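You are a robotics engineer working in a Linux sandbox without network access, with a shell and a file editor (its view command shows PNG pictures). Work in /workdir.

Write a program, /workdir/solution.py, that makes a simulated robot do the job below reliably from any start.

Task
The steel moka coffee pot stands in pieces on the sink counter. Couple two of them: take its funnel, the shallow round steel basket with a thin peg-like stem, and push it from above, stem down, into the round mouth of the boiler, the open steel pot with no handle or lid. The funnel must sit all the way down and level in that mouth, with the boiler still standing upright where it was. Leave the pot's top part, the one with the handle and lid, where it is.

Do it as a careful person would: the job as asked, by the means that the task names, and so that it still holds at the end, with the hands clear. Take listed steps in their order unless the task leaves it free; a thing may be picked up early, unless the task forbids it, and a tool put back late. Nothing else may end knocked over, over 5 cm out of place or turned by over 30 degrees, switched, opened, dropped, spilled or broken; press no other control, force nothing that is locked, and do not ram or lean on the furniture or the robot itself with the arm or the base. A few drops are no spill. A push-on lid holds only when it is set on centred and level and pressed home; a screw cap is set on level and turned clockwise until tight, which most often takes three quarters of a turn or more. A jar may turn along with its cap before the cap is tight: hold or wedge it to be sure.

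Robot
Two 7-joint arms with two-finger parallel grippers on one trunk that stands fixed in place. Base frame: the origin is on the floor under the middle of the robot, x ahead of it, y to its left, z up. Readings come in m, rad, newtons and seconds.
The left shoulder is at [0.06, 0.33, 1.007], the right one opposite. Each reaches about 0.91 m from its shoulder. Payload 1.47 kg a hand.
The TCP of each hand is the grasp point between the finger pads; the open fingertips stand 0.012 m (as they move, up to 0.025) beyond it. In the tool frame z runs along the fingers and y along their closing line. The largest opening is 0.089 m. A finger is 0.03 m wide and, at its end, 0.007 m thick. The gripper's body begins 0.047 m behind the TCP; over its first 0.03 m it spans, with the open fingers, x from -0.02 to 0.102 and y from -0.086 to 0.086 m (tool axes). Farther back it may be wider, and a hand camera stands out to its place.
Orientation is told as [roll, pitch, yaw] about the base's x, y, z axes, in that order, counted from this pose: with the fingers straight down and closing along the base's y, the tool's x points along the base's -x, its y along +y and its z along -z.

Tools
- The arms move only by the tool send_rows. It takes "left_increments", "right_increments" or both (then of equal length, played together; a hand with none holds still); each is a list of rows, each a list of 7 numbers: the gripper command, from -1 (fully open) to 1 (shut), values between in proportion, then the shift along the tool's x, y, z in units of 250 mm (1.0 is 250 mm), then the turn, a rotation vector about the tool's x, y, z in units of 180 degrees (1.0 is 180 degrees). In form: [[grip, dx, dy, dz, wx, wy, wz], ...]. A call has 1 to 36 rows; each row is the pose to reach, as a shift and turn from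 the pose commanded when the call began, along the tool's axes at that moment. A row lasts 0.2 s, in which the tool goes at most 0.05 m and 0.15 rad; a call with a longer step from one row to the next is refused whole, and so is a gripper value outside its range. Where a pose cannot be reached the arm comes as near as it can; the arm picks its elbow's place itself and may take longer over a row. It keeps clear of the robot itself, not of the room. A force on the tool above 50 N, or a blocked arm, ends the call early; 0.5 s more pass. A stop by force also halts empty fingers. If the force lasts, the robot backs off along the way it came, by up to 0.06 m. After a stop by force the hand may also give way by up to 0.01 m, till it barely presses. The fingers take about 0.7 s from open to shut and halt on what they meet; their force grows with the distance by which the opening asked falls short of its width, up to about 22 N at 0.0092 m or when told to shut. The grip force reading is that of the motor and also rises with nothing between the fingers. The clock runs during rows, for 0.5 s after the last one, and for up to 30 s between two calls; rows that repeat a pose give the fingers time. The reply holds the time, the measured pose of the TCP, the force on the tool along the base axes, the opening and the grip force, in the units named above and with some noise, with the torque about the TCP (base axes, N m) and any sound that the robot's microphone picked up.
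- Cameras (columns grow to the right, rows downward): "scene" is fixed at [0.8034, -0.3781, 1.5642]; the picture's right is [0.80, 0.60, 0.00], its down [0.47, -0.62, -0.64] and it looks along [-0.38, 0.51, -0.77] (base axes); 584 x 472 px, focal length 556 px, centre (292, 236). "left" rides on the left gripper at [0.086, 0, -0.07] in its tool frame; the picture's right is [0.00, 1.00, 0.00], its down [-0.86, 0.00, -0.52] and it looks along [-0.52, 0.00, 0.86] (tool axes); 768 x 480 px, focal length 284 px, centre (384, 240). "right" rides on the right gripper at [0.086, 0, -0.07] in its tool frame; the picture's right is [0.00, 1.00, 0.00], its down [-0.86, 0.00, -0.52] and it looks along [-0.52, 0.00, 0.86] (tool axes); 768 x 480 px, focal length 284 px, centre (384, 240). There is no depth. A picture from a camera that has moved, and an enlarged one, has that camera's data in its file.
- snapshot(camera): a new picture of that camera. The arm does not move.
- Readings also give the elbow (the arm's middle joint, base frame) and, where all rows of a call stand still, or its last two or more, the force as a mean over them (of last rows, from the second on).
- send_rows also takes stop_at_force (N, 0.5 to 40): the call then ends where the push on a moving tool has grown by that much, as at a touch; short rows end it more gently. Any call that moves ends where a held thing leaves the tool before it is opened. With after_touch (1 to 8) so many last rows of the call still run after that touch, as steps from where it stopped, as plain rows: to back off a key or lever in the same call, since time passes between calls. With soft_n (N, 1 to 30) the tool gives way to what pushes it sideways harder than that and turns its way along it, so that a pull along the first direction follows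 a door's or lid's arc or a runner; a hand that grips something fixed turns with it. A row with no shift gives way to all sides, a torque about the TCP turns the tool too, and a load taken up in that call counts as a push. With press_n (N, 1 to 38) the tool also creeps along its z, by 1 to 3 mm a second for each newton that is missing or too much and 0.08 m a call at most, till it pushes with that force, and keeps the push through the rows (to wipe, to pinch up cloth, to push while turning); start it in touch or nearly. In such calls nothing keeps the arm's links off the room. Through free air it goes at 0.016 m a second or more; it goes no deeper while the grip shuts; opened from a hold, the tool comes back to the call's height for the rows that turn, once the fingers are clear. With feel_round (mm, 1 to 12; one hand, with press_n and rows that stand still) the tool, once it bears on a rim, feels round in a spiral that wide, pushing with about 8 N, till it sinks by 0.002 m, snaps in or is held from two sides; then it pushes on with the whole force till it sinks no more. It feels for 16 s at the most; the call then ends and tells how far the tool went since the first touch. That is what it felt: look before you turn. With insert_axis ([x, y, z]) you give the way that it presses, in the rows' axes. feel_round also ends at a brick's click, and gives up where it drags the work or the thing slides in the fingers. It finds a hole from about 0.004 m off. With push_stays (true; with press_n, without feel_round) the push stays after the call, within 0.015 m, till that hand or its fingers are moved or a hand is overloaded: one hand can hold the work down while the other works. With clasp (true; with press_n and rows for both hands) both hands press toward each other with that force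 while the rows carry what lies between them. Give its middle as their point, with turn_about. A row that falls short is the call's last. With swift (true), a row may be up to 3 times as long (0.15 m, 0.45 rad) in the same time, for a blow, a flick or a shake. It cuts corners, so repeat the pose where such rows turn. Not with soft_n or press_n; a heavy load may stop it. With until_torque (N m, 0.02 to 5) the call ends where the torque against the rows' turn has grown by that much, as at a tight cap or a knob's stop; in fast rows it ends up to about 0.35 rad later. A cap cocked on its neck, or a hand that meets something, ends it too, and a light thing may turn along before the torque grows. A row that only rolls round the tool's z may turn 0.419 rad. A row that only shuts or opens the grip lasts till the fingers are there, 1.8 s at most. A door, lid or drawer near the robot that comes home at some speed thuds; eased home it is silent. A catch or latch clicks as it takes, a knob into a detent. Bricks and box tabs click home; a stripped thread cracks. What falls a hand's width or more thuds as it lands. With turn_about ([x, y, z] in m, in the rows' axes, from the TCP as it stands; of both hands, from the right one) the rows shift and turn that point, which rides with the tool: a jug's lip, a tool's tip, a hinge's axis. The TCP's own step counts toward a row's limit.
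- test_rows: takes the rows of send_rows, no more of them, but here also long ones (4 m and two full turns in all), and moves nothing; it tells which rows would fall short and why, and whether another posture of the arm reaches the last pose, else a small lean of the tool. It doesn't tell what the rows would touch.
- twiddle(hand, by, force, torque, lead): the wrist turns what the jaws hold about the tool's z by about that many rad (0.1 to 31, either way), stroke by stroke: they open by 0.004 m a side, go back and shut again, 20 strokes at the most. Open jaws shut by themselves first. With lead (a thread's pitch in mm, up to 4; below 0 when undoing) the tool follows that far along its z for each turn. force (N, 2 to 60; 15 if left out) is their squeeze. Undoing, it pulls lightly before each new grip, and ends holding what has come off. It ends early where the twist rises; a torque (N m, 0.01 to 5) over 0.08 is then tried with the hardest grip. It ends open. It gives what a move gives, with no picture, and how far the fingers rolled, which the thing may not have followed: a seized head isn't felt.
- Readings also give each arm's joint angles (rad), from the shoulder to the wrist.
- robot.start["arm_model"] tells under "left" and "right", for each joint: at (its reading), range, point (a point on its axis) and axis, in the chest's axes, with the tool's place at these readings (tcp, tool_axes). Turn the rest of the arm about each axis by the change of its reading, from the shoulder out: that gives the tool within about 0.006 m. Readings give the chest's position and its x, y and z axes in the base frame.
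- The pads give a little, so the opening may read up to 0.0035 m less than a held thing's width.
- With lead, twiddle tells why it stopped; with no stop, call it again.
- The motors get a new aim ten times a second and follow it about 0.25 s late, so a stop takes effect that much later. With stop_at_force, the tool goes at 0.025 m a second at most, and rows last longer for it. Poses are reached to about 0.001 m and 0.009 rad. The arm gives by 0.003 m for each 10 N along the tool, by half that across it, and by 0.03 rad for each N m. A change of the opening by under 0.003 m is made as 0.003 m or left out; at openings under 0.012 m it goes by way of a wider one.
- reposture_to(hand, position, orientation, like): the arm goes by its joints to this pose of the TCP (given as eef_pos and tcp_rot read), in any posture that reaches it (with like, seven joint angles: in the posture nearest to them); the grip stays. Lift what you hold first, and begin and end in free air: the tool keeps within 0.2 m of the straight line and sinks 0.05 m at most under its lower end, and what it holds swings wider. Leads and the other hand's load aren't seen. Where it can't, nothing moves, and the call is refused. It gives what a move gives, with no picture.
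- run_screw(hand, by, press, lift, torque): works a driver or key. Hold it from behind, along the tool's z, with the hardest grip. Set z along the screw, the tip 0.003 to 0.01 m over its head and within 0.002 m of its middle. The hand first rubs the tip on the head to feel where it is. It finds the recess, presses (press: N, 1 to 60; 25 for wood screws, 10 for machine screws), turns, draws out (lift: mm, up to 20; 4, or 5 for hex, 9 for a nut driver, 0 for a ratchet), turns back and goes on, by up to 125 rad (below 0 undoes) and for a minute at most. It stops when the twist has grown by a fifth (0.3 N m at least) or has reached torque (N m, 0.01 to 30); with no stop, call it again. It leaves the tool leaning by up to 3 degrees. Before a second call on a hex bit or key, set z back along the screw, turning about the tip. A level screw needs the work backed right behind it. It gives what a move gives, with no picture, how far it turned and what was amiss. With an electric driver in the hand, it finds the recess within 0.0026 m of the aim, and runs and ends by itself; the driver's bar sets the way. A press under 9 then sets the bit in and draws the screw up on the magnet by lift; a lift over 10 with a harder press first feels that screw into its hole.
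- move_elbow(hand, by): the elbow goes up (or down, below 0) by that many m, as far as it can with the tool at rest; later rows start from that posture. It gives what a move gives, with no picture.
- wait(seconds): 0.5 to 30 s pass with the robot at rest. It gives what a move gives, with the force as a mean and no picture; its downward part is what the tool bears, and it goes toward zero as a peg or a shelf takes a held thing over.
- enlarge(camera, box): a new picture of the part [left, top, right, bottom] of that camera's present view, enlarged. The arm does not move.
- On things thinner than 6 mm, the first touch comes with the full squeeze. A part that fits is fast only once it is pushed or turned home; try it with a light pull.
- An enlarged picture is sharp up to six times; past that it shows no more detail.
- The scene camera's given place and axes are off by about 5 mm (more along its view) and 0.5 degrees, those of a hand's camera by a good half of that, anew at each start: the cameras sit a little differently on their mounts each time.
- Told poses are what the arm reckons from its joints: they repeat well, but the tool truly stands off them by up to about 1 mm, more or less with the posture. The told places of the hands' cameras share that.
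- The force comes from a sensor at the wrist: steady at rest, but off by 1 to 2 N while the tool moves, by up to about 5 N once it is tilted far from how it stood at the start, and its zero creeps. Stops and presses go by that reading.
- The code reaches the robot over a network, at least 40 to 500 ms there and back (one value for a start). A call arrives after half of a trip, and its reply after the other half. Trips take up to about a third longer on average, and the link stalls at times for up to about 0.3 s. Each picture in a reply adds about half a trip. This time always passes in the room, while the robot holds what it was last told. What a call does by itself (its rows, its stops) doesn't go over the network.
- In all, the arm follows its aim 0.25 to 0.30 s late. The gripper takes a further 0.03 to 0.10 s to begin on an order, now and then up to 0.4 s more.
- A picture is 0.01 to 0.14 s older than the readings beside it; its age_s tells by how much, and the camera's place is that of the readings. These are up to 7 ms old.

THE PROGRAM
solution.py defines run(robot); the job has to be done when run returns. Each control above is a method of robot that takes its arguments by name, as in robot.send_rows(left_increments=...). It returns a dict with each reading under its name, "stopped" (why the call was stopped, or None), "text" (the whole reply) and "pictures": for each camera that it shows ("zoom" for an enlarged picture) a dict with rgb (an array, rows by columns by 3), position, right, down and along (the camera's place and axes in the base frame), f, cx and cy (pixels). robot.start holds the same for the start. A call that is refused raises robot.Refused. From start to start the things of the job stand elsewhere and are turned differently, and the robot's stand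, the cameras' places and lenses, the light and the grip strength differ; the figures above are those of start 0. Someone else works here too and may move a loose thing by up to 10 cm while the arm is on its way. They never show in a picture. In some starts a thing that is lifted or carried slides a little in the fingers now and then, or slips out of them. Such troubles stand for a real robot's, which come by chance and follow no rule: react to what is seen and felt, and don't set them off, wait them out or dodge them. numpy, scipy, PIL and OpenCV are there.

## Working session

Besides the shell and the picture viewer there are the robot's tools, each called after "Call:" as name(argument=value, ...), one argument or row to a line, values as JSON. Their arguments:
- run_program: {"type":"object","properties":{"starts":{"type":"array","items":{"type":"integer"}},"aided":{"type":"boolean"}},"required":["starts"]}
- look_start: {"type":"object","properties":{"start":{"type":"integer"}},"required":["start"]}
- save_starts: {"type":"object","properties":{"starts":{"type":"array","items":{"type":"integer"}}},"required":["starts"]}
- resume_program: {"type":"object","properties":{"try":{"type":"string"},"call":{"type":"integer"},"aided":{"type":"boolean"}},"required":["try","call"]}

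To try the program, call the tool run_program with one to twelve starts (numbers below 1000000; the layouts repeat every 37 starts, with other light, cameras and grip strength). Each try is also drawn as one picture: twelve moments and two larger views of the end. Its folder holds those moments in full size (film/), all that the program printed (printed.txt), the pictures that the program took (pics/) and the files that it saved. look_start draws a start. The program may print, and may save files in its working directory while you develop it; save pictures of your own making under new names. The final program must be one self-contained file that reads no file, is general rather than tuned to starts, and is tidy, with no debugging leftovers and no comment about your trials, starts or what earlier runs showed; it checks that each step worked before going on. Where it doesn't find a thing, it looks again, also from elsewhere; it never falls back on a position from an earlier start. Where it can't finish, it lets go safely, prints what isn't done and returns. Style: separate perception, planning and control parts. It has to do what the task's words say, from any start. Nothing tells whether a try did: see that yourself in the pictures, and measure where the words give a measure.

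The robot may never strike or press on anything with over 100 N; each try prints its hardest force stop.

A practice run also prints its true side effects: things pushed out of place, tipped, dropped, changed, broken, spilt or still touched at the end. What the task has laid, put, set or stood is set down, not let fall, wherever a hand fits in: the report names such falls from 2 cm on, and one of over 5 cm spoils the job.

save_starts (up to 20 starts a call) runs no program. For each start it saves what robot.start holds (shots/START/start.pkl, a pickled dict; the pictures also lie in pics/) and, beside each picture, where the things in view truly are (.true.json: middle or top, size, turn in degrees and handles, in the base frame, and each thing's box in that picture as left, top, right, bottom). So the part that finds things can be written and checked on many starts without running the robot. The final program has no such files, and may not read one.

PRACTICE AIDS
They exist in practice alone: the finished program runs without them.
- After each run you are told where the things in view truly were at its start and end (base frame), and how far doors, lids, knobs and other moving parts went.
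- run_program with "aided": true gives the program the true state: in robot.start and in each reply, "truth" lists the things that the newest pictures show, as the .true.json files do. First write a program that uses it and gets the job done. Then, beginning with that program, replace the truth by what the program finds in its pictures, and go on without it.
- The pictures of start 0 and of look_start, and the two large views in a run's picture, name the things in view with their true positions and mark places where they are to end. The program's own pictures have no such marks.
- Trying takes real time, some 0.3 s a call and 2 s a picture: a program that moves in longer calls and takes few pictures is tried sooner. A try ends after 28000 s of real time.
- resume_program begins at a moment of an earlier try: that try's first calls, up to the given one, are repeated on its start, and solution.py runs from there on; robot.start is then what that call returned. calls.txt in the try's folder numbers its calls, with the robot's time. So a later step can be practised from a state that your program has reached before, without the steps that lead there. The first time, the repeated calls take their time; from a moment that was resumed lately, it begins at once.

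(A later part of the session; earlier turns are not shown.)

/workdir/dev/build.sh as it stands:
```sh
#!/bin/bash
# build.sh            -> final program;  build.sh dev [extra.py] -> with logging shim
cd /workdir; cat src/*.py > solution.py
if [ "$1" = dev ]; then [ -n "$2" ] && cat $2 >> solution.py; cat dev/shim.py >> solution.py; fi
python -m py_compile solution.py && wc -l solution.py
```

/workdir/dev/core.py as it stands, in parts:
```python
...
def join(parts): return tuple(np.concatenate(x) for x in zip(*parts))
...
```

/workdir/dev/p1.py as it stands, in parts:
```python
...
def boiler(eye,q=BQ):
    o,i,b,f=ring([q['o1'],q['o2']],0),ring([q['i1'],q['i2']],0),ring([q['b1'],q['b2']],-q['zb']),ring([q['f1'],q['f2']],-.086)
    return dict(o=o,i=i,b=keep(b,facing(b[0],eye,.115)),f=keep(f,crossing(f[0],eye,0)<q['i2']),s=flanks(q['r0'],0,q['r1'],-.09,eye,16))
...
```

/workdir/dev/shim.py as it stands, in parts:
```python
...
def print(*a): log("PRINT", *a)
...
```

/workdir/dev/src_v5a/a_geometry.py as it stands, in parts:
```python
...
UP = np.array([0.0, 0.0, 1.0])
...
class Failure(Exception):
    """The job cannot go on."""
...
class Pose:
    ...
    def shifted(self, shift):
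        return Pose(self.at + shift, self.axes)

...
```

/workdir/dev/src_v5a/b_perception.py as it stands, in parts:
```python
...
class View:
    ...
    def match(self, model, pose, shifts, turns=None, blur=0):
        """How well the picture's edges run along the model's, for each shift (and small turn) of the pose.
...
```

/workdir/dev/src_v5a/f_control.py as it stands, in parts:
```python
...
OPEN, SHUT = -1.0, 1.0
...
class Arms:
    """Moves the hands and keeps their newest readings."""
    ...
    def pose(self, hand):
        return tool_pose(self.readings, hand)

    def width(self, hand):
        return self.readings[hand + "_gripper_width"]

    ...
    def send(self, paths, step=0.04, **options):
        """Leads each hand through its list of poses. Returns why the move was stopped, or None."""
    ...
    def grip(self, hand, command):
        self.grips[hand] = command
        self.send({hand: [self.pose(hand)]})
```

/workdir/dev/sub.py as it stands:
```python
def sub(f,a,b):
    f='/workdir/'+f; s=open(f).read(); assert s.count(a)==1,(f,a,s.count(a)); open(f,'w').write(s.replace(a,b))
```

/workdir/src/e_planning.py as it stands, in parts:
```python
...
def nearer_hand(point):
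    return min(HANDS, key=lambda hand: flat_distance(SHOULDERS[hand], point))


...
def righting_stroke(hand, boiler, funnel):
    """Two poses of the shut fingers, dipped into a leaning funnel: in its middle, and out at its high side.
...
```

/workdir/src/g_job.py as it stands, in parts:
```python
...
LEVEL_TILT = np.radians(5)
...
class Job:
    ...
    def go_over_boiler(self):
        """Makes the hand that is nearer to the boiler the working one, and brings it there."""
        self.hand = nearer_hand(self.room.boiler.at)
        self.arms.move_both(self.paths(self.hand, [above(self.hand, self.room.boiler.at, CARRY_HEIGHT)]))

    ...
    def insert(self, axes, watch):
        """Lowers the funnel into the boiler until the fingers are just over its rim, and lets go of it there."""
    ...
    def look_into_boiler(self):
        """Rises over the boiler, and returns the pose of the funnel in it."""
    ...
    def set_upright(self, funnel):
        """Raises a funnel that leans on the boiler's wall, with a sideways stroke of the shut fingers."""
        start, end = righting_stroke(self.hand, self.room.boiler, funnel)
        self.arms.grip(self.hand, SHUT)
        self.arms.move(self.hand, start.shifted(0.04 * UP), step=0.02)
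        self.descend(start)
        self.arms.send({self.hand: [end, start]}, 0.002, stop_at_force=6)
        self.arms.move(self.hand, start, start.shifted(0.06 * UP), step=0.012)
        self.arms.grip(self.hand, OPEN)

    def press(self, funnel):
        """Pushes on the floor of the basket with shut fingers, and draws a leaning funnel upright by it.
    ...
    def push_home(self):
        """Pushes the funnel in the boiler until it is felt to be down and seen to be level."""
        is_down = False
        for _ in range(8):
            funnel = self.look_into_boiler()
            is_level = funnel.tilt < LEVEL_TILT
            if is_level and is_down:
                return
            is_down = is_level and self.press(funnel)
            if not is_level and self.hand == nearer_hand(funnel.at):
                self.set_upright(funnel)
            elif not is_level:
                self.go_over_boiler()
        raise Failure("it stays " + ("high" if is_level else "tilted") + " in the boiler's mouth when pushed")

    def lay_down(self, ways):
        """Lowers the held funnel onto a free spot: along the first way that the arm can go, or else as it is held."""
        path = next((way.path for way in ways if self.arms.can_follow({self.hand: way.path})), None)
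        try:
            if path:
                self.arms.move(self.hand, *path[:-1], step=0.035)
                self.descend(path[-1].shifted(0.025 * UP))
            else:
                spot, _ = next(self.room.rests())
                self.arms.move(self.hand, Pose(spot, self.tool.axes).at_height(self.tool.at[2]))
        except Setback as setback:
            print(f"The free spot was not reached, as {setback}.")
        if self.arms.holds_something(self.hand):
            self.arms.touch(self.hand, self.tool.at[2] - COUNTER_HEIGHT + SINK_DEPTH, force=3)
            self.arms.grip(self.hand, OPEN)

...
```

```bash
cd /workdir; python - <<'E'
import sys; sys.path.insert(0,'dev')
from sub import sub
J='src/g_job.py'
old=open(J).read(); a=old.index('            is_level = funnel.tilt < LEVEL_TILT'); b=old.index('    def lay_down(')
open(J,'w').write(old[:a]+'''            if funnel.tilt > LEVEL_TILT:
                self.set_upright(funnel)
                is_down = False
            elif is_down:
                return
            else:
                is_down = self.press(funnel)
        raise Failure("it does not go all the way down and level when pushed")

'''+old[b:])
sub(J,'''        start, end = righting_stroke(''','''        if self.hand != nearer_hand(self.room.boiler.at):
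            self.go_over_boiler()
            funnel = self.look_into_boiler()
        start, end = righting_stroke(''')
E
printf '\nSAVE = True\n' > dev/x15.py; dev/build.sh dev dev/x15.py; cat dev/s6.py; cat dev/tilts.py
```

```text
1218 solution.py
import glob,re,sys,numpy as np
pat=re.compile(r'(\d+) t=\S+ (.) (\d+) \[(.*?)\] F (\[.*?\]) w (\S+) (\S+) f(\[.*?\]) t(\d+) p(\[.*?\]) t(\d+)')
for run in sys.argv[1:]:
  for d in sorted(glob.glob(f'runs/{run}_start*')):
    try: L=open(d+'/trace.txt').read().split('\n')
    except: continue
    prev=None; plan=''; seen=''
    for l in L:
        if l.startswith('PLAN'): plan=' '.join(l.split()[5:11:1]).replace('alpha ','a').replace('head ','h').replace('lean ','l')
        if ' see ' in l and 'funnel' in l: seen=re.search(r'tilt ([\d.]+)',l)[1]
        m=pat.match(l)
        if not m: continue
        cur=dict(at=np.array(m[4].split(),float),w=float(m[6]),f=np.array(eval(m[8])),t=int(m[9]),p=np.array(eval(m[10])),pt=int(m[11]),hand=m[2])
        if prev and prev['hand']==cur['hand'] and .06<prev['w']<.075 and cur['w']>.085 and np.hypot(*(cur['f']-cur['p'])[:2])<.02 and cur['f'][2]<.91:
            e=[None,*[pat.match(x) for x in L if pat.match(x)][-1].groups()[7:11]]
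            mm=lambda v:(v*1e3).round().astype(int).tolist()
            print(d[5:],cur['hand'],plan,'w',prev['w'],'before',mm(prev['f']-prev['p']),f"t{prev['t']}",'kick',mm(cur['f']-prev['f'])[:2],f"t{cur['t']}",'end',mm(np.array(eval(e[1]))-eval(e[3]))[:2],f"t{e[2]} pt{e[4]}", 'tcp-f',mm(prev['at']-prev['f']))
        prev=cur
exec(open('dev/fal2.py').read())
import json
ims=[]; out=[]
for d in sorted(sum([glob.glob(f'runs/{r}_start*') for r in sys.argv[1:]],[])):
    f=sorted(glob.glob(d+'/pics/*.png'))[-1]; p=json.load(open(f[:-4]+'.json')); p=p.get('camera',p) if isinstance(p.get('camera'),dict) else p
    im=cv2.imread(f); p['rgb']=im[...,::-1].copy(); v=View('left',p,np.zeros(3))
    ray=np.linalg.inv(v.matrix)@[384,290,1]; g=v.eye+ray*(.94-v.eye[2])/ray[2]
    b=fit(v,BOILER,[Pose(g,np.eye(3))],.025,.004); u=fit(v,FUNNEL,[b.pose],.006,0,True)
    out.append(f"{d[14:]}: {np.degrees(u.pose.tilt):.1f}deg s{u.score:.2f}")
    c=v.project(b.pose.at).astype(int); im=im[c[1]-90:c[1]+90,c[0]-100:c[0]+100].copy(); cv2.putText(im,d[14:],(3,16),0,.6,(0,255,0),2); ims.append(im)
print(' | '.join(out)); mont(ims[-24:],'dev/o.png',6,200,180)
```

Call:
run_program(
  starts=[1005,1031,1042,1068,1001,1002,1003,1004,1006,1007],
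  aided=true,
)

```text
start 1005: the program ran to its end; ended at 72 s after 46 calls; force stops 0; side effects: none; picture: runs/042_start1005/film.png
truly, at the start (base frame, m): moka funnel middle [0.783, 0.071, 0.893], turned -177.0 degrees; moka pot top [0.653, -0.17, 0.856], turned 165.0 degrees; moka pot middle [0.655, -0.17, 0.897], turned 165.0 degrees
truly, at the end (base frame, m): moka funnel middle [0.661, -0.169, 0.899], turned 162.0 degrees; moka pot middle [0.655, -0.17, 0.897], turned 165.0 degrees; sponge middle [0.581, -0.429, 0.87]; moka lid middle [0.75, -0.35, 0.976], turned to -0.0 degrees (shut 0.0, open 100.0)
truly, parts that move: moka lid turns from 0 (shut) to 100 (open) degrees: -0 at the start, -0 to -0 on the way, -0 at the end; kettle lid turns from 0 (shut) to 82 (open) degrees: -0 at the start, -0 to -0 on the way, -0 at the end; kettle switch turns from 0 (shut) to 14 (open) degrees: 0 at the start, 0 to 0 on the way, 0 at the end; sink tap turns from 0 (shut) to 120 (open) degrees: 0 at the start, 0 to 0 on the way, 0 at the end

start 1031: the program ran to its end; ended at 64 s after 46 calls; force stops 0; side effects: none; picture: runs/042_start1031/film.png
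truly, at the start (base frame, m): moka funnel middle [0.851, 0.096, 0.893], turned -114.0 degrees; moka pot top [0.654, -0.182, 0.856], turned 91.0 degrees; moka pot middle [0.655, -0.182, 0.897], turned 91.0 degrees; sponge middle [0.581, -0.429, 0.87]; moka lid middle [0.75, -0.35, 0.976], turned to -0.0 degrees (shut 0.0, open 100.0); moka top middle [0.775, -0.35, 0.909], turned 0.0 degrees
truly, at the end (base frame, m): moka funnel middle [0.661, -0.181, 0.897], turned -141.0 degrees; moka pot middle [0.657, -0.182, 0.895], turned 91.0 degrees; sponge middle [0.581, -0.429, 0.87]; moka lid middle [0.75, -0.35, 0.976], turned to -0.0 degrees (shut 0.0, open 100.0)
truly, parts that move: moka lid turns from 0 (shut) to 100 (open) degrees: -0 at the start, -0 to -0 on the way, -0 at the end; kettle lid turns from 0 (shut) to 82 (open) degrees: -0 at the start, -0 to -0 on the way, -0 at the end; kettle switch turns from 0 (shut) to 14 (open) degrees: 0 at the start, 0 to 0 on the way, 0 at the end; sink tap turns from 0 (shut) to 120 (open) degrees: 0 at the start, 0 to 0 on the way, 0 at the end

start 1042: the program ran to its end; ended at 64 s after 46 calls; force stops 0; side effects: none; picture: runs/042_start1042/film.png
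truly, at the start (base frame, m): moka funnel middle [0.783, 0.071, 0.893], turned -177.0 degrees; moka pot top [0.653, -0.17, 0.856], turned 165.0 degrees; moka pot middle [0.655, -0.17, 0.897], turned 165.0 degrees; sponge middle [0.581, -0.429, 0.87]; moka lid middle [0.75, -0.35, 0.976], turned to -0.0 degrees (shut 0.0, open 100.0); moka top middle [0.775, -0.35, 0.909], turned 0.0 degrees
truly, at the end (base frame, m): moka funnel middle [0.659, -0.171, 0.899], turned 163.0 degrees; moka pot middle [0.655, -0.17, 0.897], turned 165.0 degrees; sponge middle [0.581, -0.429, 0.87]; moka lid middle [0.75, -0.35, 0.976], turned to -0.0 degrees (shut 0.0, open 100.0)
truly, parts that move: moka lid turns from 0 (shut) to 100 (open) degrees: -0 at the start, -0 to -0 on the way, -0 at the end; kettle lid turns from 0 (shut) to 82 (open) degrees: -0 at the start, -0 to -0 on the way, -0 at the end; kettle switch turns from 0 (shut) to 14 (open) degrees: 0 at the start, 0 to 0 on the way, 0 at the end

start 1068: the program ran to its end; ended at 87 s after 46 calls; force stops 0; side effects: none; picture: runs/042_start1068/film.png
truly, at the start (base frame, m): moka funnel middle [0.851, 0.096, 0.893], turned -114.0 degrees; moka pot top [0.654, -0.182, 0.856], turned 91.0 degrees; moka pot middle [0.655, -0.182, 0.897], turned 91.0 degrees; sponge middle [0.581, -0.429, 0.87]; moka lid middle [0.75, -0.35, 0.976], turned to -0.0 degrees (shut 0.0, open 100.0); moka top middle [0.775, -0.35, 0.909], turned 0.0 degrees
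truly, at the end (base frame, m): moka funnel middle [0.659, -0.181, 0.899], turned -141.0 degrees; moka pot middle [0.656, -0.182, 0.897], turned 91.0 degrees; sponge middle [0.581, -0.429, 0.87]; moka lid middle [0.75, -0.35, 0.976], turned to -0.0 degrees (shut 0.0, open 100.0)
truly, parts that move: moka lid turns from 0 (shut) to 100 (open) degrees: -0 at the start, -0 to -0 on the way, -0 at the end; kettle lid turns from 0 (shut) to 82 (open) degrees: -0 at the start, -0 to -0 on the way, -0 at the end; kettle switch turns from 0 (shut) to 14 (open) degrees: 0 at the start, 0 to 0 on the way, 0 at the end

start 1001: the program ran to its end; ended at 204 s after 119 calls; force stops 0; side effects: none; picture: runs/042_start1001/film.png
truly, at the start (base frame, m): moka funnel middle [0.727, 0.081, 0.893], turned -41.0 degrees; moka pot top [0.764, -0.222, 0.854], turned 1.0 degrees; sponge middle [0.631, -0.479, 0.87]; moka pot middle [0.764, -0.222, 0.895], turned 1.0 degrees; front right burner knob middle [0.496, 0.885, 0.785], turned to 0.0 degrees (shut 0.0, open 160.0); burner cap middle [0.635, 0.95, 0.877], turned -90.0 degrees; moka lid middle [0.8, -0.4, 0.976], turned to -0.0 degrees (shut 0.0, open 100.0)
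truly, at the end (base frame, m): moka funnel middle [0.765, -0.223, 0.897], turned -44.0 degrees; moka pot top [0.764, -0.222, 0.854], turned 1.0 degrees; sponge middle [0.631, -0.479, 0.87]
truly, parts that move: front right burner knob turns from 0 (shut) to 160 (open) degrees: 0 at the start, 0 to 0 on the way, 0 at the end; moka lid turns from 0 (shut) to 100 (open) degrees: -0 at the start, -0 to -0 on the way, -0 at the end; kettle lid turns from 0 (shut) to 82 (open) degrees: -0 at the start, -0 to -0 on the way, -0 at the end; kettle switch turns from 0 (shut) to 14 (open) degrees: 0 at the start, 0 to 0 on the way, 0 at the end; sink tap turns from 0 (shut) to 120 (open) degrees: 0 at the start, 0 to 0 on the way, 0 at the end

start 1002: the program ran to its end; ended at 62 s after 46 calls; force stops 0; side effects: none; picture: runs/042_start1002/film.png
truly, at the start (base frame, m): moka funnel middle [0.677, -0.013, 0.893], turned -144.0 degrees; moka pot middle [0.614, -0.172, 0.895], turned 13.0 degrees; sponge middle [0.531, -0.529, 0.87]; moka lid middle [0.7, -0.45, 0.976], turned to -0.0 degrees (shut 0.0, open 100.0); moka top middle [0.725, -0.45, 0.909], turned 0.0 degrees
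truly, at the end (base frame, m): moka funnel middle [0.614, -0.173, 0.897], turned -157.0 degrees; moka pot top [0.614, -0.172, 0.854], turned 13.0 degrees; moka pot middle [0.614, -0.172, 0.895], turned 13.0 degrees; moka lid middle [0.7, -0.45, 0.976], turned to -0.0 degrees (shut 0.0, open 100.0); kettle lid middle [0.834, -0.228, 1.065], turned to -0.0 degrees (shut 0.0, open 82.0); sponge middle [0.531, -0.529, 0.87]
truly, parts that move: moka lid turns from 0 (shut) to 100 (open) degrees: -0 at the start, -0 to -0 on the way, -0 at the end; kettle lid turns from 0 (shut) to 82 (open) degrees: -0 at the start, -0 to -0 on the way, -0 at the end; kettle switch turns from 0 (shut) to 14 (open) degrees: 0 at the start, 0 to 0 on the way, 0 at the end; sink tap turns from 0 (shut) to 120 (open) degrees: 0 at the start, 0 to 0 on the way, 0 at the end

start 1003: the program ran to its end; ended at 348 s after 159 calls; force stops 0; side effects: none; picture: runs/042_start1003/film.png
truly, at the start (base frame, m): moka funnel middle [0.907, 0.181, 0.893], turned -90.0 degrees; sponge middle [0.631, -0.329, 0.87]; moka lid middle [0.8, -0.25, 0.976], turned to -0.0 degrees (shut 0.0, open 100.0); moka pot middle [0.743, 0.029, 0.895], turned -179.0 degrees; moka top middle [0.825, -0.25, 0.909], turned 0.0 degrees
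truly, at the end (base frame, m): moka funnel middle [0.743, 0.03, 0.897], turned -78.0 degrees; sponge middle [0.631, -0.329, 0.87]; moka lid middle [0.8, -0.25, 0.976], turned to -0.0 degrees (shut 0.0, open 100.0)
truly, parts that move: moka lid turns from 0 (shut) to 100 (open) degrees: -0 at the start, -0 to -0 on the way, -0 at the end; kettle lid turns from 0 (shut) to 82 (open) degrees: -0 at the start, -0 to -0 on the way, -0 at the end; kettle switch turns from 0 (shut) to 14 (open) degrees: 0 at the start, 0 to 0 on the way, 0 at the end; sink tap turns from 0 (shut) to 120 (open) degrees: 0 at the start, 0 to 0 on the way, 0 at the end

start 1004: the program ran to its end; ended at 439 s after 194 calls; force stops 0; side effects: none; picture: runs/042_start1004/film.png
truly, at the start (base frame, m): moka funnel middle [0.805, 0.235, 0.893], turned 177.0 degrees; moka pot middle [0.713, 0.004, 0.895], turned 117.0 degrees
truly, at the end (base frame, m): moka funnel middle [0.713, 0.005, 0.897], turned 80.0 degrees; sponge middle [0.631, -0.379, 0.87]; moka lid middle [0.8, -0.3, 0.976], turned to -0.0 degrees (shut 0.0, open 100.0)
truly, parts that move: moka lid turns from 0 (shut) to 100 (open) degrees: -0 at the start, -0 to -0 on the way, -0 at the end; kettle switch turns from 0 (shut) to 14 (open) degrees: 0 at the start, 0 to 0 on the way, 0 at the end; kettle lid turns from 0 (shut) to 82 (open) degrees: -0 at the start, -0 to -0 on the way, -0 at the end; sink tap turns from 0 (shut) to 120 (open) degrees: 0 at the start, 0 to 0 on the way, 0 at the end

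start 1006: the program ran to its end; ended at 66 s after 46 calls; force stops 0; side effects: none; picture: runs/042_start1006/film.png
truly, at the start (base frame, m): moka funnel middle [0.739, 0.084, 0.893], turned 70.0 degrees; moka pot middle [0.664, -0.11, 0.895], turned -29.0 degrees; sponge middle [0.581, -0.479, 0.87]
truly, at the end (base frame, m): moka funnel middle [0.665, -0.109, 0.897], turned 49.0 degrees; moka pot middle [0.664, -0.11, 0.895], turned -29.0 degrees; moka lid middle [0.75, -0.4, 0.976], turned to -0.0 degrees (shut 0.0, open 100.0); sponge middle [0.581, -0.479, 0.87]
truly, parts that move: moka lid turns from 0 (shut) to 100 (open) degrees: -0 at the start, -0 to -0 on the way, -0 at the end; kettle lid turns from 0 (shut) to 82 (open) degrees: -0 at the start, -0 to -0 on the way, -0 at the end; kettle switch turns from 0 (shut) to 14 (open) degrees: 0 at the start, 0 to 0 on the way, 0 at the end; sink tap turns from 0 (shut) to 120 (open) degrees: 0 at the start, 0 to 0 on the way, 0 at the end

start 1007: the program ran to its end; ended at 71 s after 46 calls; force stops 0; side effects: none; picture: runs/042_start1007/film.png
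truly, at the start (base frame, m): moka funnel middle [0.844, 0.137, 0.893], turned 31.0 degrees; moka pot middle [0.663, -0.128, 0.895], turned -136.0 degrees; sponge middle [0.581, -0.429, 0.87]
truly, at the end (base frame, m): moka funnel middle [0.664, -0.128, 0.897], turned 9.0 degrees; sponge middle [0.581, -0.429, 0.87]; moka lid middle [0.75, -0.35, 0.976], turned to -0.0 degrees (shut 0.0, open 100.0); moka pot middle [0.663, -0.128, 0.895], turned -136.0 degrees
truly, parts that move: moka lid turns from 0 (shut) to 100 (open) degrees: -0 at the start, -0 to -0 on the way, -0 at the end; kettle lid turns from 0 (shut) to 82 (open) degrees: -0 at the start, -0 to -0 on the way, -0 at the end; kettle switch turns from 0 (shut) to 14 (open) degrees: 0 at the start, 0 to 0 on the way, 0 at the end
```

```bash
cd /workdir; python dev/s6.py 042; grep -c "stopped in" runs/042*/trace.txt; grep -h "PRINT\|PLAN" runs/042_start100[134]/trace.txt | cut -c1-150; for s in 1005 1031; do tail -22 runs/042_start$s/trace.txt | cut -c1-170; done
```

```text
042_start1001 r a35 h7 l35 w 0.0716 before [1, -1, 27] t1 kick [0, 0] t0 end [1, -1] t0 pt0 tcp-f [-3, -1, 45]
042_start1002 r a35 h29 l35 w 0.0716 before [-1, 0, 28] t0 kick [0, -1] t1 end [0, -1] t0 pt0 tcp-f [0, 0, 44]
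042_start1003 l a54 h-32 l53 w 0.0712 before [0, 0, 26] t0 kick [0, 1] t0 end [0, 1] t0 pt0 tcp-f [-8, 4, 44]
042_start1004 l a35 h-154 l-30 w 0.0701 before [-1, 0, 27] t1 kick [1, 1] t0 end [0, 1] t0 pt0 tcp-f [-2, 1, 44]
042_start1005 l a35 h-15 l35 w 0.0667 before [2, 1, 27] t1 kick [4, 0] t2 end [6, 1] t2 pt2 tcp-f [-2, 0, 45]
042_start1006 l a35 h-15 l35 w 0.0716 before [1, 0, 26] t1 kick [1, 1] t0 end [1, 1] t0 pt0 tcp-f [-2, 2, 44]
042_start1007 l a39 h-15 l39 w 0.0721 before [2, 1, 27] t1 kick [-1, -1] t0 end [1, 0] t0 pt0 tcp-f [-4, 2, 44]
042_start1031 l a39 h-15 l39 w 0.0713 before [3, 1, 27] t1 kick [2, 0] t1 end [4, 1] t3 pt0 tcp-f [-3, 2, 44]
042_start1042 l a35 h-15 l35 w 0.0684 before [1, -1, 29] t1 kick [3, 0] t2 end [4, -1] t2 pt2 tcp-f [-3, -1, 44]
042_start1068 l a44 h-15 l45 w 0.0712 before [1, -1, 27] t0 kick [3, 2] t1 end [3, 1] t1 pt2 tcp-f [-3, 3, 45]
runs/042_start1001/trace.txt:5
runs/042_start1002/trace.txt:1
runs/042_start1003/trace.txt:7
runs/042_start1004/trace.txt:7
runs/042_start1005/trace.txt:1
runs/042_start1006/trace.txt:1
runs/042_start1007/trace.txt:1
runs/042_start1031/trace.txt:1
runs/042_start1042/trace.txt:1
runs/042_start1068/trace.txt:1
PLAN right direct w 0.069 alpha 35 head 29 lean 35 slant 0 tests 3 at [0.58 0.08 0.94] f[0.727, 0.081, 0.893] t0
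PRINT Looking again, as a move was stopped: stopped in row 6 (right hand): the held thing left the tool; the commanded pose is now the measured one.
PLAN right direct w 0.069 alpha 35 head 57 lean 35 slant 0 tests 3 at [0.58 0.08 0.94] f[0.726, 0.082, 0.893] t0
PRINT Looking again, as a move was stopped: stopped in row 6 (right hand): the held thing left the tool; the commanded pose is now the measured one.
PLAN right direct w 0.069 alpha 35 head 7 lean 35 slant -1 tests 3 at [0.58 0.08 0.94] f[0.726, 0.079, 0.893] t0
PRINT The funnel sits all the way down and level in the boiler.
PLAN left direct w 0.069 alpha 49 head -15 lean 49 slant 0 tests 3 at [0.76 0.03 0.93] f[0.907, 0.181, 0.893] t0
PRINT Looking again, as a move was stopped: stopped in row 5 (left hand): the held thing left the tool; the commanded pose is now the measured one.
PLAN left direct w 0.069 alpha 59 head 0 lean 60 slant 0 tests 3 at [0.76 0.03 0.93] f[0.905, 0.182, 0.893] t0
PRINT Looking again, as a move was stopped: stopped in row 6 (left hand): the held thing left the tool; the commanded pose is now the measured one.
PLAN left direct w 0.069 alpha 54 head -34 lean 54 slant 0 tests 3 at [0.76 0.03 0.94] f[0.906, 0.183, 0.893] t0
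PRINT Looking again, as a move was stopped: stopped in row 6 (left hand): the held thing left the tool; the commanded pose is now the measured one.
PLAN left direct w 0.069 alpha 54 head -32 lean 53 slant 0 tests 3 at [0.76 0.03 0.94] f[0.906, 0.182, 0.893] t0
PRINT The funnel sits all the way down and level in the boiler.
PLAN left direct w 0.069 alpha 35 head 0 lean 35 slant 0 tests 3 at [0.66 0.14 0.93] f[0.805, 0.235, 0.893] t0
PRINT Looking again, as a move was stopped: stopped in row 6 (left hand): the held thing left the tool; the commanded pose is now the measured one.
PLAN left regrasp w 0.025 alpha 45 head 73 lean 13 slant 25 tests 3 at [0.68 0.27 0.76] f[0.794, 0.378, 0.738] t65
PLAN left regrasp w 0.069 alpha 100 head -16 lean 34 slant 0 tests 3 at [0.61 0.05 0.89] f[0.72, 0.168, 0.874] t65
PRINT Looking again, as a move was stopped: stopped in row 6 (left hand): the held thing left the tool; the commanded pose is now the measured one.
PLAN left regrasp w 0.069 alpha 100 head 17 lean 35 slant 0 tests 3 at [0.62 0.11 0.89] f[0.734, 0.2, 0.874] t65
PLAN left direct w 0.069 alpha 35 head -154 lean -30 slant 0 tests 3 at [0.62 0.08 0.89] f[0.802, 0.198, 0.874] t65
PRINT The funnel sits all the way down and level in the boiler.
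    29 see left funnel 0.52 [0.7832 0.072  1.0555] tilt 1.4 err [-0.8  1.1  0.5]
30 t=43.0 l 8 [ 0.6547 -0.169   1.0652] F [-1.1, 0.4, -1.6] w 0.0667 27.7 f[0.656, -0.17, 1.02] t1 p[0.655, -0.17, 0.897] t2  
    31 see left funnel 0.69 [ 0.6567 -0.1687  1.0636] tilt 1.4 err [-0.1  0.7  0.6]
    33 see right boiler 0.65 [ 0.6568 -0.1696  0.9418] tilt 0.0 err [ 1.8  0.4 -0.2]
34 t=49.5 l 21 [ 0.655  -0.1689  0.9695] F [-1.0, 0.8, -1.1] w 0.0667 27.4 f[0.657, -0.169, 0.924] t1 p[0.655, -0.17, 0.897] t2  
    35 see left funnel 0.74 [ 0.6568 -0.1686  0.9684] tilt 0.8 err [0.3 0.6 0.4]
36 t=51.4 l 1 [ 0.6549 -0.1686  0.9703] F [-1.0, 0.7, -0.6] w 0.0888 0.2 f[0.661, -0.169, 0.899] t2 p[0.655, -0.17, 0.897] t2  
37 t=52.9 l 3 [ 0.6562 -0.169   1.0183] F [-0.8, 0.5, -0.7] w 0.0888 0.0 f[0.661, -0.169, 0.899] t2 p[0.655, -0.17, 0.897] t2  
    38 see left boiler 0.93 [ 0.6553 -0.1688  0.9416] tilt 0.0 err [ 0.3  1.2 -0.4]
    38 see left funnel 0.83 [ 0.6598 -0.1691  0.9416] tilt 1.5 err [-1.   0.9 -0.4]
39 t=55.4 l 1 [ 0.6559 -0.1692  1.0181] F [-0.8, 0.7, -0.8] w 0.0 23.2 f[0.661, -0.169, 0.899] t2 p[0.655, -0.17, 0.897] t2  
40 t=56.8 l 3 [ 0.659  -0.1679  0.9909] F [-1.1, 0.3, -0.9] w 0.0 22.2 f[0.661, -0.169, 0.899] t2 p[0.655, -0.17, 0.897] t2  
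41 t=62.9 l 28 [ 0.6586 -0.1678  0.9474] F [-1.0, 0.5, 0.1] w 0.0 22.5 f[0.661, -0.169, 0.899] t2 p[0.655, -0.17, 0.897] t2 stopped in row 26 (left hand): the force on th
42 t=64.4 l 4 [ 0.6578 -0.168   1.0102] F [-0.6, 0.7, -0.8] w 0.0 22.3 f[0.661, -0.169, 0.899] t2 p[0.655, -0.17, 0.897] t2  
43 t=66.2 l 1 [ 0.6581 -0.1677  1.0099] F [-0.8, 0.8, -0.7] w 0.0888 0.0 f[0.661, -0.169, 0.899] t2 p[0.655, -0.17, 0.897] t2  
44 t=67.3 l 2 [ 0.6556 -0.1693  1.0158] F [-0.6, 0.1, -1.1] w 0.0888 0.0 f[0.661, -0.169, 0.899] t2 p[0.655, -0.17, 0.897] t2  
    45 see left boiler 0.93 [ 0.6553 -0.1687  0.9418] tilt 0.0 err [ 0.3  1.3 -0.2]
    45 see left funnel 0.85 [ 0.6597 -0.1687  0.9415] tilt 1.4 err [-1.1  1.4 -0.5]
PRINT The funnel sits all the way down and level in the boiler.
46 t=72.0 l 14 [0.4181 0.2499 1.1814] F [-1.6, 0.9, -1.1] w 0.0888 0.0 f[0.661, -0.169, 0.899] t2 p[0.655, -0.17, 0.897] t2  
46 t=72.0 r 14 [ 0.4203 -0.2496  1.1799] F [0.1, -0.7, -0.3] w 0.0888 0.1 f[0.661, -0.169, 0.899] t2 p[0.655, -0.17, 0.897] t2  
END f[0.661, -0.169, 0.899] t2 p[0.655, -0.17, 0.897] t2
    29 see left funnel 0.68 [0.8507 0.0976 1.0563] tilt 0.4 err [-0.6  1.5 -0.7]
30 t=37.2 l 10 [ 0.6544 -0.1789  1.0639] F [-0.2, 0.7, -0.3] w 0.0713 27.9 f[0.657, -0.182, 1.02] t1 p[0.655, -0.182, 0.897] t2  
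    31 see left funnel 0.83 [ 0.6568 -0.1807  1.0627] tilt 0.7 err [-0.5  0.9 -0.3]
    33 see right boiler 0.63 [ 0.6535 -0.1835  0.9399] tilt 0.0 err [-1.5 -1.5 -2.1]
34 t=42.7 l 20 [ 0.6551 -0.1789  0.9685] F [0.4, 1.1, -0.3] w 0.0713 27.9 f[0.658, -0.181, 0.924] t1 p[0.655, -0.182, 0.897] t2  
    35 see left funnel 0.88 [ 0.6572 -0.18    0.9669] tilt 0.9 err [-0.2  1.1 -0.1]
36 t=44.2 l 1 [ 0.655  -0.1793  0.9694] F [0.5, 0.9, 0.1] w 0.0888 0.1 f[0.66, -0.181, 0.899] t1 p[0.655, -0.182, 0.897] t2  
37 t=45.4 l 3 [ 0.6561 -0.1806  1.0172] F [0.4, 1.1, 0.1] w 0.0888 0.0 f[0.66, -0.181, 0.899] t1 p[0.655, -0.182, 0.897] t2  
    38 see left boiler 0.9 [ 0.6564 -0.1802  0.9405] tilt 0.0 err [ 1.4  1.8 -1.5]
    38 see left funnel 0.77 [ 0.6598 -0.18    0.9405] tilt 1.4 err [-0.9  1.7 -1.5]
39 t=48.1 l 1 [ 0.6563 -0.1808  1.0178] F [0.3, 1.0, -0.1] w 0.0 20.2 f[0.66, -0.181, 0.899] t1 p[0.655, -0.182, 0.897] t2  
40 t=49.3 l 3 [ 0.6588 -0.1781  0.9894] F [0.6, 0.6, 0.3] w 0.0 20.1 f[0.66, -0.181, 0.899] t1 p[0.655, -0.182, 0.897] t2  
41 t=55.4 l 28 [ 0.6586 -0.1781  0.9447] F [0.3, 1.2, 1.4] w 0.0 20.6 f[0.66, -0.181, 0.897] t4 p[0.657, -0.182, 0.895] t0 stopped in row 27 (left hand): the force on the
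42 t=56.8 l 4 [ 0.6585 -0.1779  1.0089] F [0.4, 0.5, -0.3] w 0.0 20.2 f[0.661, -0.181, 0.897] t3 p[0.657, -0.182, 0.895] t0  
43 t=58.2 l 1 [ 0.6585 -0.1778  1.0089] F [0.6, 0.7, -0.3] w 0.0888 0.1 f[0.661, -0.181, 0.897] t3 p[0.657, -0.182, 0.895] t0  
44 t=59.2 l 2 [ 0.6569 -0.1803  1.0152] F [0.3, 0.6, -0.6] w 0.0888 0.0 f[0.661, -0.181, 0.897] t3 p[0.657, -0.182, 0.895] t0  
    45 see left boiler 0.91 [ 0.657  -0.1807  0.9393] tilt 0.0 err [ 0.   1.3 -0.7]
    45 see left funnel 0.83 [ 0.6591 -0.18    0.9393] tilt 2.0 err [-0.5  1.6 -0.7]
PRINT The funnel sits all the way down and level in the boiler.
46 t=63.6 l 14 [0.4185 0.2506 1.1774] F [0.7, 0.9, -1.8] w 0.0888 0.0 f[0.661, -0.181, 0.897] t3 p[0.657, -0.182, 0.895] t0  
46 t=63.6 r 14 [ 0.4198 -0.2501  1.1807] F [0.1, 0.1, 0.7] w 0.0888 0.1 f[0.661, -0.181, 0.897] t3 p[0.657, -0.182, 0.895] t0  
END f[0.661, -0.181, 0.897] t3 p[0.657, -0.182, 0.895] t0
```

```bash
cd /workdir; cat > dev/s8.py <<'E'
import glob,re,sys,numpy as np
pat=re.compile(r'(\d+) t=\S+ (.) (\d+) \[(.*?)\] F (\[.*?\]) w (\S+) (\S+) f(\[.*?\]) t(\d+) p(\[.*?\]) t(\d+)(.*)')
rows=[]
for d in sorted(glob.glob('runs/0[234]*_start*')):
    try: L=open(d+'/trace.txt').read().split('\n')
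    except: continue
    plan=None; prev={}; grip=None; seq=''
    for l in L:
        if l.startswith('PLAN'): plan=l.split()
        m=pat.match(l)
        if not m or not plan: continue
        h=m[2]; w=float(m[6])
        if grip and grip[0]==h:
            slip='left the tool' in m[12] or w<.005
            f0,f1=np.array(eval(grip[3])),np.array(eval(m[8])); rise=(float(m[4].split()[2])-grip[4])-(f1-f0)[2]
            rows.append((int(d[5:8]),d[14:],plan[2],int(plan[plan.index('alpha')+1]),grip[1],grip[2],grip[5],slip,rise,float(m[7]),m[12][:22])); grip=None
        elif prev.get(h,0)>.085 and .005<w<.08 and int(m[3])==1: grip=(h,w,float(m[7]),m[8],float(m[4].split()[2]),int(m[9]))
        prev[h]=w
R=[r for r in rows if r[2]=='direct']
for name,f in (('<=036',lambda r:r[0]<=36),('>=037',lambda r:r[0]>=37)):
    S=[r for r in R if f(r)]; print(name,len(S),'slips',sum(r[7] for r in S),'slid>5mm',sum(r[8]>.005 and not r[7] for r in S))
    for n2,g in (('upright',lambda r:r[6]<10),('lying',lambda r:r[6]>=10),('w>.0705',lambda r:r[4]>.0705),('w<=.0705',lambda r:r[4]<=.0705),('force<22',lambda r:r[5]<22),('force>=22',lambda r:r[5]>=22)):
        T=[r for r in S if g(r)]; print('   ',n2,len(T),sum(r[7] for r in T))
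import itertools
for k,g in itertools.groupby(rows,lambda r:(r[0],r[1])):
    g=list(g)
    if any(r[7] or r[8]>.005 for r in g): print(k,' '.join(('S' if r[7] else f's{r[8]*1e3:.0f}' if r[8]>.005 else '.')+f"({r[3]},{r[4]*1e3:.0f},{r[5]:.0f})" for r in g))
E
python dev/s8.py
```

```text
<=036 109 slips 11 slid>5mm 3
    upright 71 6
    lying 38 5
    w>.0705 41 4
    w<=.0705 68 7
    force<22 8 1
    force>=22 101 10
>=037 36 slips 14 slid>5mm 0
    upright 25 10
    lying 11 4
    w>.0705 22 10
    w<=.0705 14 4
    force<22 5 3
    force>=22 31 11
(20, '126') S(35,70,27) .(59,66,28)
(22, '131') S(35,71,28)
(22, '141') s7(35,72,28)
(23, '131') .(35,71,28) S(100,70,27) .(45,28,28)
(23, '139') S(35,70,27) S(35,70,28) .(35,70,28) .(105,70,28) .(35,72,27) S(35,71,27)
(23, '141') .(35,72,28) S(29,67,28) .(-59,70,29) .(55,70,28)
(24, '139') .(35,70,28) S(35,71,28)
(24, '142') .(35,72,24) S(-160,14,24) S(-145,15,24) .(35,71,24)
(24, '145') s13(40,71,28) .(89,71,27) S(35,70,28) S(100,70,28) .(-145,15,28)
(24, '146') S(35,69,28) .(35,72,28) s12(55,72,29)
(29, '151') S(35,72,28) .(35,67,27) .(40,70,28)
(35, '188') .(35,72,20) S(50,66,20) S(100,70,20)
(38, '157') .(35,67,28) S(100,71,28) .(105,70,28) .(95,71,28) S(100,70,28) .(85,72,27) .(44,68,28)
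(38, '180') S(44,71,28) .(44,71,28) .(-145,15,28) S(35,70,28) S(35,72,29) .(35,68,27)
(38, '187') S(35,67,28) .(35,72,28) .(35,67,28)
(38, '188') S(35,72,20) S(35,71,20) .(35,66,20) S(44,71,20) s11(45,28,20) .(35,67,20)
(38, '217') .(44,71,28) S(44,72,28) .(100,72,27) .(35,71,28)
(42, '1001') S(35,68,28) S(35,72,28) .(35,72,28)
(42, '1003') S(49,69,24) S(59,72,25) S(54,72,25) .(54,71,25)
(42, '1004') S(35,72,28) .(45,28,28) S(100,70,28) .(100,70,28) .(35,71,28)
```

```bash
cd /workdir; diff <(cat dev/src_v4/e_planning.py dev/src_v4/f_control.py) <(cat src/e_planning.py src/f_control.py) | head -120; for r in 035_start187 038_start187 034_start180 038_start180; do echo == $r; grep -A14 -m1 PLAN runs/$r/trace.txt | tail -7 | cut -c1-210; done
```

```text
15a16,17
> # The fingers' lowest corner in the tool's frame, when they hold the basket and when they are shut.
> PAD_CORNER, SHUT_FINGERTIP = np.array([[-0.015, 0, 0.018], [-0.015, 0, 0.0245]])
45a48,51
> def nearer_hand(point):
>     return min(HANDS, key=lambda hand: flat_distance(SHOULDERS[hand], point))
> 
> 
53c59,66
< def above(hand, point, height):
---
> def route(hand, path, step):
>     """Poses along a path, drawn towards the shoulder wherever a turn on the way would stretch the arm too far."""
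>     poses = [tool.shifted(max(0.01 - spare_reach(hand, tool), 0) * unit((SHOULDERS[hand] - tool.at) * (1 - UP)))
>              for tool in steps_along(path, step)]
>     return list(steps_along([path[0], *poses], step))
> 
> 
> def above(hand, point, height, least_lean=BEST_LEAN):
56c69
<     tools = [Pose(point + height * UP, tool_axes(heading, lean)) for lean in np.arange(BEST_LEAN, 1.3, 0.05)]
---
>     tools = [Pose(point + height * UP, tool_axes(heading, lean)) for lean in np.arange(least_lean, 1.3, 0.05)]
59a73,87
> def righting_stroke(hand, boiler, funnel):
>     """Two poses of the shut fingers, dipped into a leaning funnel: in its middle, and out at its high side.
> 
>     The stroke lays the basket flat against the boiler's wall, which draws the foot under it.
>     """
>     way = unit((UP - funnel.z) * (1 - UP))
>     tool = above(hand, boiler.at + 0.02 * way, 0.02, least_lean=0.1)
>     tool = tool.spun((np.arctan2(*(way @ tool.axes)[1::-1]) + np.pi / 4) % (np.pi / 2) - np.pi / 4)
>     tips = tool.place(grid([-0.015, 0.015], [-0.007, 0.007], SHUT_FINGERTIP[2:]))
>     start = tool.shifted(boiler.at - [*tips.mean(axis=0)[:2], tips[:, 2].max() + 0.005])
>     corners = (tips - tips.mean(axis=0)) * (1 - UP)
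>     length = np.min(np.sqrt(0.038 ** 2 - np.cross(corners, way)[:, 2] ** 2) - corners @ way)
>     return start, start.shifted(length * way)
> 
> 
86,90d113
< def fingertip_drop(tool, length):
<     """How far the lowest corner of the fingers, `length` beyond the grasp point, lies below that point."""
<     return length * -tool.z[2] + 0.015 * abs(tool.axes[2, 0])
< 
< 
96a120,125
> def poses_in_boiler(boiler):
>     """How the funnel may stand in the boiler: upright, or leaning on its wall."""
>     leans = [tipped(heading, tilt) for heading in circle(8) for tilt in (0.16, 0.32)]
>     return [boiler] + [Pose(boiler.at + BASKET_HEIGHT * (axes[:, 2] - UP), axes) for axes in leans]
> 
> 
102,103c131,134
<     # Upright cylinders (x, y, radius, bottom, top) round the tap, its spout, the kettle, the pot's top and the sponge.
<     KEEP_OUT = [(0.195, 0.017, 0.045, 0.17, 0.41), (0.115, 0.025, 0.05, 0.32, 0.41), (0.14, -0.52, 0.085, 0, 0.24),
---
>     # Upright cylinders (x, y, radius, bottom, top) round the tap, the kettle, the pot's top and the sponge.
>     KEEP_OUT = [(0.195, 0.017, 0.045, 0.17, 0.41), (0.115, 0.025, 0.05, 0.32, 0.41),
>                 (0.14, -0.52, 0.085, 0, 0.05), (0.14, -0.52, 0.076, 0, 0.13), (0.14, -0.52, 0.066, 0, 0.24),
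>                 (0.129, -0.458, 0.024, 0.15, 0.22), (0.155, -0.605, 0.035, 0, 0.22),
105,106c136,137
<     # Where a fallen funnel may lie: the hand that looks, the places it looks down from, and two corners.
<     LANDING_AREAS = [("left", [(-0.2, -0.45, 0.27), (-0.14, -0.3, 0.27), (-0.2, -0.15, 0.25)],
---
>     # Where a fallen funnel may lie: the hand that looks, its lean, the places it looks from, and two corners.
>     LANDING_AREAS = [("left", 0.85, [(-0.16, -0.44, 0.27), (-0.1, -0.3, 0.27), (-0.16, -0.16, 0.25)],
108c139
<                      ("left", [(-0.06, -0.09, 0.13), (-0.15, 0, 0.15), (-0.07, 0.08, 0.13)],
---
>                      ("left", BEST_LEAN, [(-0.06, -0.09, 0.13), (-0.15, 0, 0.15), (-0.07, 0.08, 0.13)],
110c141
<                      ("right", [(-0.2, -0.75, 0.27), (-0.14, -0.62, 0.28), (-0.2, -0.5, 0.27)],
---
>                      ("right", 0.7, [(-0.2, -0.75, 0.27), (-0.14, -0.62, 0.28), (-0.2, -0.5, 0.27)],
145,146c176,177
<         for hand, points, corners in self.LANDING_AREAS:
<             tools = [Pose(point + aside, tool_axes(0, BEST_LEAN)) for point in self.sink + points]
---
>         for hand, lean, points, corners in self.LANDING_AREAS:
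>             tools = [Pose(point + aside, tool_axes(0, lean)) for point in self.sink + points]
159,160c190,202
< def all_grasps():
<     """The ways to take the funnel. Only a grasp across the rim, from its open side, lets it enter the boiler."""
---
> def entering_grasps():
>     """Grasps across the rim from the funnel's open side, the only ones that let it enter the boiler.
> 
>     The pads' lowest corners lie just behind the funnel's axis, so that it leaves them without a swing.
>     """
>     for lean in np.arange(np.radians(25), MOST_LEAN, np.radians(5)):
>         axes = tool_axes(0, lean)
>         tool = Pose(np.array([-0.0025 - axes[0] @ PAD_CORNER, 0, 0.001]), axes)
>         yield Grasp(tool.inverse(), 2 * FUNNEL_BORE, True, abs(lean - BEST_LEAN))
> 
> 
> def other_grasps():
>     """Grasps of the basket, the stem or the basket's two faces, by which the funnel can be laid down another way."""
162c204
<     for depth, shortfall, width in ((-0.001, 0, basket), (0.012, 0, basket), (0.026, 0, basket), (0.058, 0.01, stem)):
---
>     for depth, shortfall, width in ((0.012, 0, basket), (0.026, 0, basket), (0.058, 0.01, stem)):
168,170c210
<             if depth < 0 and 0.4 < lean < MOST_LEAN:
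<                 yield Grasp(held, width, True, abs(lean - BEST_LEAN))
<             elif depth > 0 and not meets_palm:
---
>             if not meets_palm:
224c264
<         self.grasps = list(all_grasps())
---
>         self.grasps = [*entering_grasps(), *other_grasps()]
238c278
<         grasps = [grasp for grasp in self.grasps if grasp.suits_boiler]
---
>         grasps = list(entering_grasps())
319c359
<         tracks = {hand: list(steps_along([self.pose(hand), *path], step)) for hand, path in paths.items()}
---
>         tracks = {hand: route(hand, [self.pose(hand), *path], step) for hand, path in paths.items()}
322c362
== 035_start187
    21 see right funnel 0.84 [0.7268 0.0808 0.9366] tilt 0.0 err [-0.2 -0.2  0.6]
22 t=28.5 r 15 [0.727  0.0805 0.9864] F [-0.2, 0.1, -0.1] w 0.0888 0.1 f[0.727, 0.081, 0.893] t0 p[0.764, -0.222, 0.895] t0  
    23 see right funnel 0.66 [0.7267 0.0808 0.9367] tilt 0.0 err [-0.3 -0.2  0.7]
24 t=32.4 r 12 [0.7267 0.0808 0.9382] F [-0.3, 0.4, 0.0] w 0.0888 0.1 f[0.727, 0.081, 0.893] t0 p[0.764, -0.222, 0.895] t0  
25 t=34.3 r 1 [0.7267 0.0808 0.9389] F [-0.3, 0.3, 0.0] w 0.0669 27.1 f[0.729, 0.082, 0.893] t0 p[0.764, -0.222, 0.895] t0  
26 t=36.3 r 6 [0.7267 0.0806 1.0575] F [-0.1, 0.2, -0.4] w 0.0669 27.5 f[0.728, 0.082, 1.012] t0 p[0.764, -0.222, 0.895] t0  
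27 t=38.6 r 3 [0.7268 0.0809 0.9895] F [-0.2, 0.1, -0.6] w 0.0669 27.6 f[0.729, 0.089, 0.945] t9 p[0.764, -0.222, 0.895] t0  
== 038_start187
    21 see right funnel 0.83 [0.7269 0.0808 0.9367] tilt 0.0 err [-0.1 -0.2  0.7]
22 t=31.4 r 23 [0.7273 0.0801 0.9873] F [-0.2, 0.2, -0.2] w 0.0888 0.1 f[0.727, 0.081, 0.893] t0 p[0.764, -0.222, 0.895] t0  
    23 see right funnel 0.8 [0.7267 0.0809 0.9366] tilt 0.0 err [-0.3 -0.1  0.6]
24 t=35.1 r 12 [0.7263 0.0809 0.938 ] F [-0.1, 0.3, -0.5] w 0.0888 0.1 f[0.727, 0.081, 0.893] t0 p[0.764, -0.222, 0.895] t0  
25 t=37.1 r 1 [0.7262 0.0808 0.938 ] F [-0.3, 0.2, -0.4] w 0.0669 27.9 f[0.728, 0.082, 0.893] t1 p[0.764, -0.222, 0.895] t0  
26 t=39.2 r 6 [0.726  0.0804 1.0529] F [-0.2, -0.2, -0.2] w 0.0 22.0 f[0.726, 0.081, 0.893] t0 p[0.764, -0.222, 0.895] t0 stopped in row 5 (right hand): the held thing left the tool; the commanded pose is now t
PRINT Looking again, as a move was stopped: stopped in row 5 (right hand): the held thing left the tool; the commanded pose is now the measured one.
== 034_start180
    22 see left funnel 0.16 [0.8123 0.0379 0.9465] tilt 0.0 err [-38.7 -58.1  10.5]
23 t=22.6 l 1 [0.802  0.0365 1.0599] F [-1.0, -0.5, 0.6] w 0.0887 0.0 f[0.851, 0.096, 0.893] t0 p[0.655, -0.182, 0.897] t2  
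PRINT Looking again, as the funnel is not where it was expected.
24 t=23.5 l 1 [0.802  0.0365 1.0599] F [-0.9, -0.5, 0.6] w 0.0887 0.0 f[0.851, 0.096, 0.893] t0 p[0.655, -0.182, 0.897] t2  
25 t=24.4 l 1 [0.802  0.0365 1.0599] F [-1.1, -0.5, 0.5] w 0.0887 0.1 f[0.851, 0.096, 0.893] t0 p[0.655, -0.182, 0.897] t2  
26 t=27.7 l 12 [0.4211 0.2516 1.1825] F [-1.6, -0.6, 0.6] w 0.0887 0.1 f[0.851, 0.096, 0.893] t0 p[0.655, -0.182, 0.897] t2  
26 t=27.7 r 12 [ 0.4192 -0.25    1.1807] F [-0.6, -1.3, -0.3] w 0.0887 0.0 f[0.851, 0.096, 0.893] t0 p[0.655, -0.182, 0.897] t2  
== 038_start180
    22 see left funnel 0.92 [0.8516 0.0961 0.935 ] tilt 0.0 err [ 0.6  0.1 -1. ]
23 t=29.2 l 23 [0.8477 0.0969 0.9863] F [-1.3, -0.6, 0.6] w 0.0887 0.0 f[0.851, 0.096, 0.893] t0 p[0.655, -0.182, 0.897] t2  
    24 see left funnel 0.76 [0.8513 0.0962 0.9348] tilt 0.0 err [ 0.3  0.2 -1.2]
25 t=32.7 l 12 [0.8462 0.098  0.9351] F [-1.3, -0.6, 0.7] w 0.0887 0.0 f[0.851, 0.096, 0.893] t0 p[0.655, -0.182, 0.897] t2  
26 t=34.6 l 1 [0.8464 0.0979 0.9363] F [-1.4, -0.5, 0.8] w 0.0712 27.8 f[0.851, 0.097, 0.893] t1 p[0.655, -0.182, 0.897] t2  
27 t=36.6 l 6 [0.8467 0.0977 1.0556] F [-1.0, -0.7, 0.8] w 0.0 21.4 f[0.85, 0.095, 0.893] t0 p[0.655, -0.182, 0.897] t2 stopped in row 6 (left hand): the held thing left the tool; the commanded pose is now the 
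PRINT Looking again, as a move was stopped: stopped in row 6 (left hand): the held thing left the tool; the commanded pose is now the measured one.
```

```bash
cd /workdir; cat > dev/x13.py <<'E'

def run(robot):
    arms = Arms(robot); h = "right"; arms.grips[h] = SHUT
    arms.readings.update(robot.wait(seconds=.5)); t = arms.pose(h)
    for k in (1,2,4,6,9,12,16,20,25,30,40,60,90,120):
        arms.send({h: [t.shifted(k * .001 * UP)]}, .02)
        if arms.width(h) < .01: break
E
dev/build.sh dev dev/x13.py
```

```text
1223 solution.py
```

Call:
resume_program(
  try="038_start187",
  call=25,
  aided=true,
)

```text
start 187: the program ran to its end; ended at 51 s after 13 calls; force stops 0; side effects: none; picture: runs/043_start187/film.png
truly, at the start (base frame, m): moka funnel middle [0.727, 0.081, 0.893], turned -41.0 degrees
truly, at the end (base frame, m): moka funnel middle [0.718, 0.051, 0.874], turned -83.0 degrees; moka pot top [0.764, -0.222, 0.854], turned 1.0 degrees; moka pot middle [0.764, -0.222, 0.895], turned 1.0 degrees; kettle lid middle [0.934, -0.178, 1.065], turned to -0.0 degrees (shut 0.0, open 82.0); kettle base middle [0.932, -0.174, 0.862], turned -80.0 degrees; electric kettle middle [0.939, -0.205, 0.966], turned -80.0 degrees; blue cloth middle [0.93, -0.175, 0.851], its own corners [[0.827, -0.275, 0.851], [1.024, -0.28, 0.851], [1.03, -0.082, 0.853], [0.833, -0.076, 0.851]], 100% lying open; sink tap middle [0.953, 0.36, 1.053], turned to 0.0 degrees (shut 0.0, open 120.0)
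truly, parts that move: kettle lid turns from 0 (shut) to 82 (open) degrees: -0 at the start, -0 to -0 on the way, -0 at the end; moka lid turns from 0 (shut) to 100 (open) degrees: -0 at the start, -0 to -0 on the way, -0 at the end; kettle switch turns from 0 (shut) to 14 (open) degrees: 0 at the start, 0 to 0 on the way, 0 at the end; sink tap turns from 0 (shut) to 120 (open) degrees: 0 at the start, 0 to 0 on the way, 0 at the end; gas bottle valve turns from 0 (shut) to 90 (open) degrees: 90 at the start, 90 to 90 on the way, 90 at the end
```

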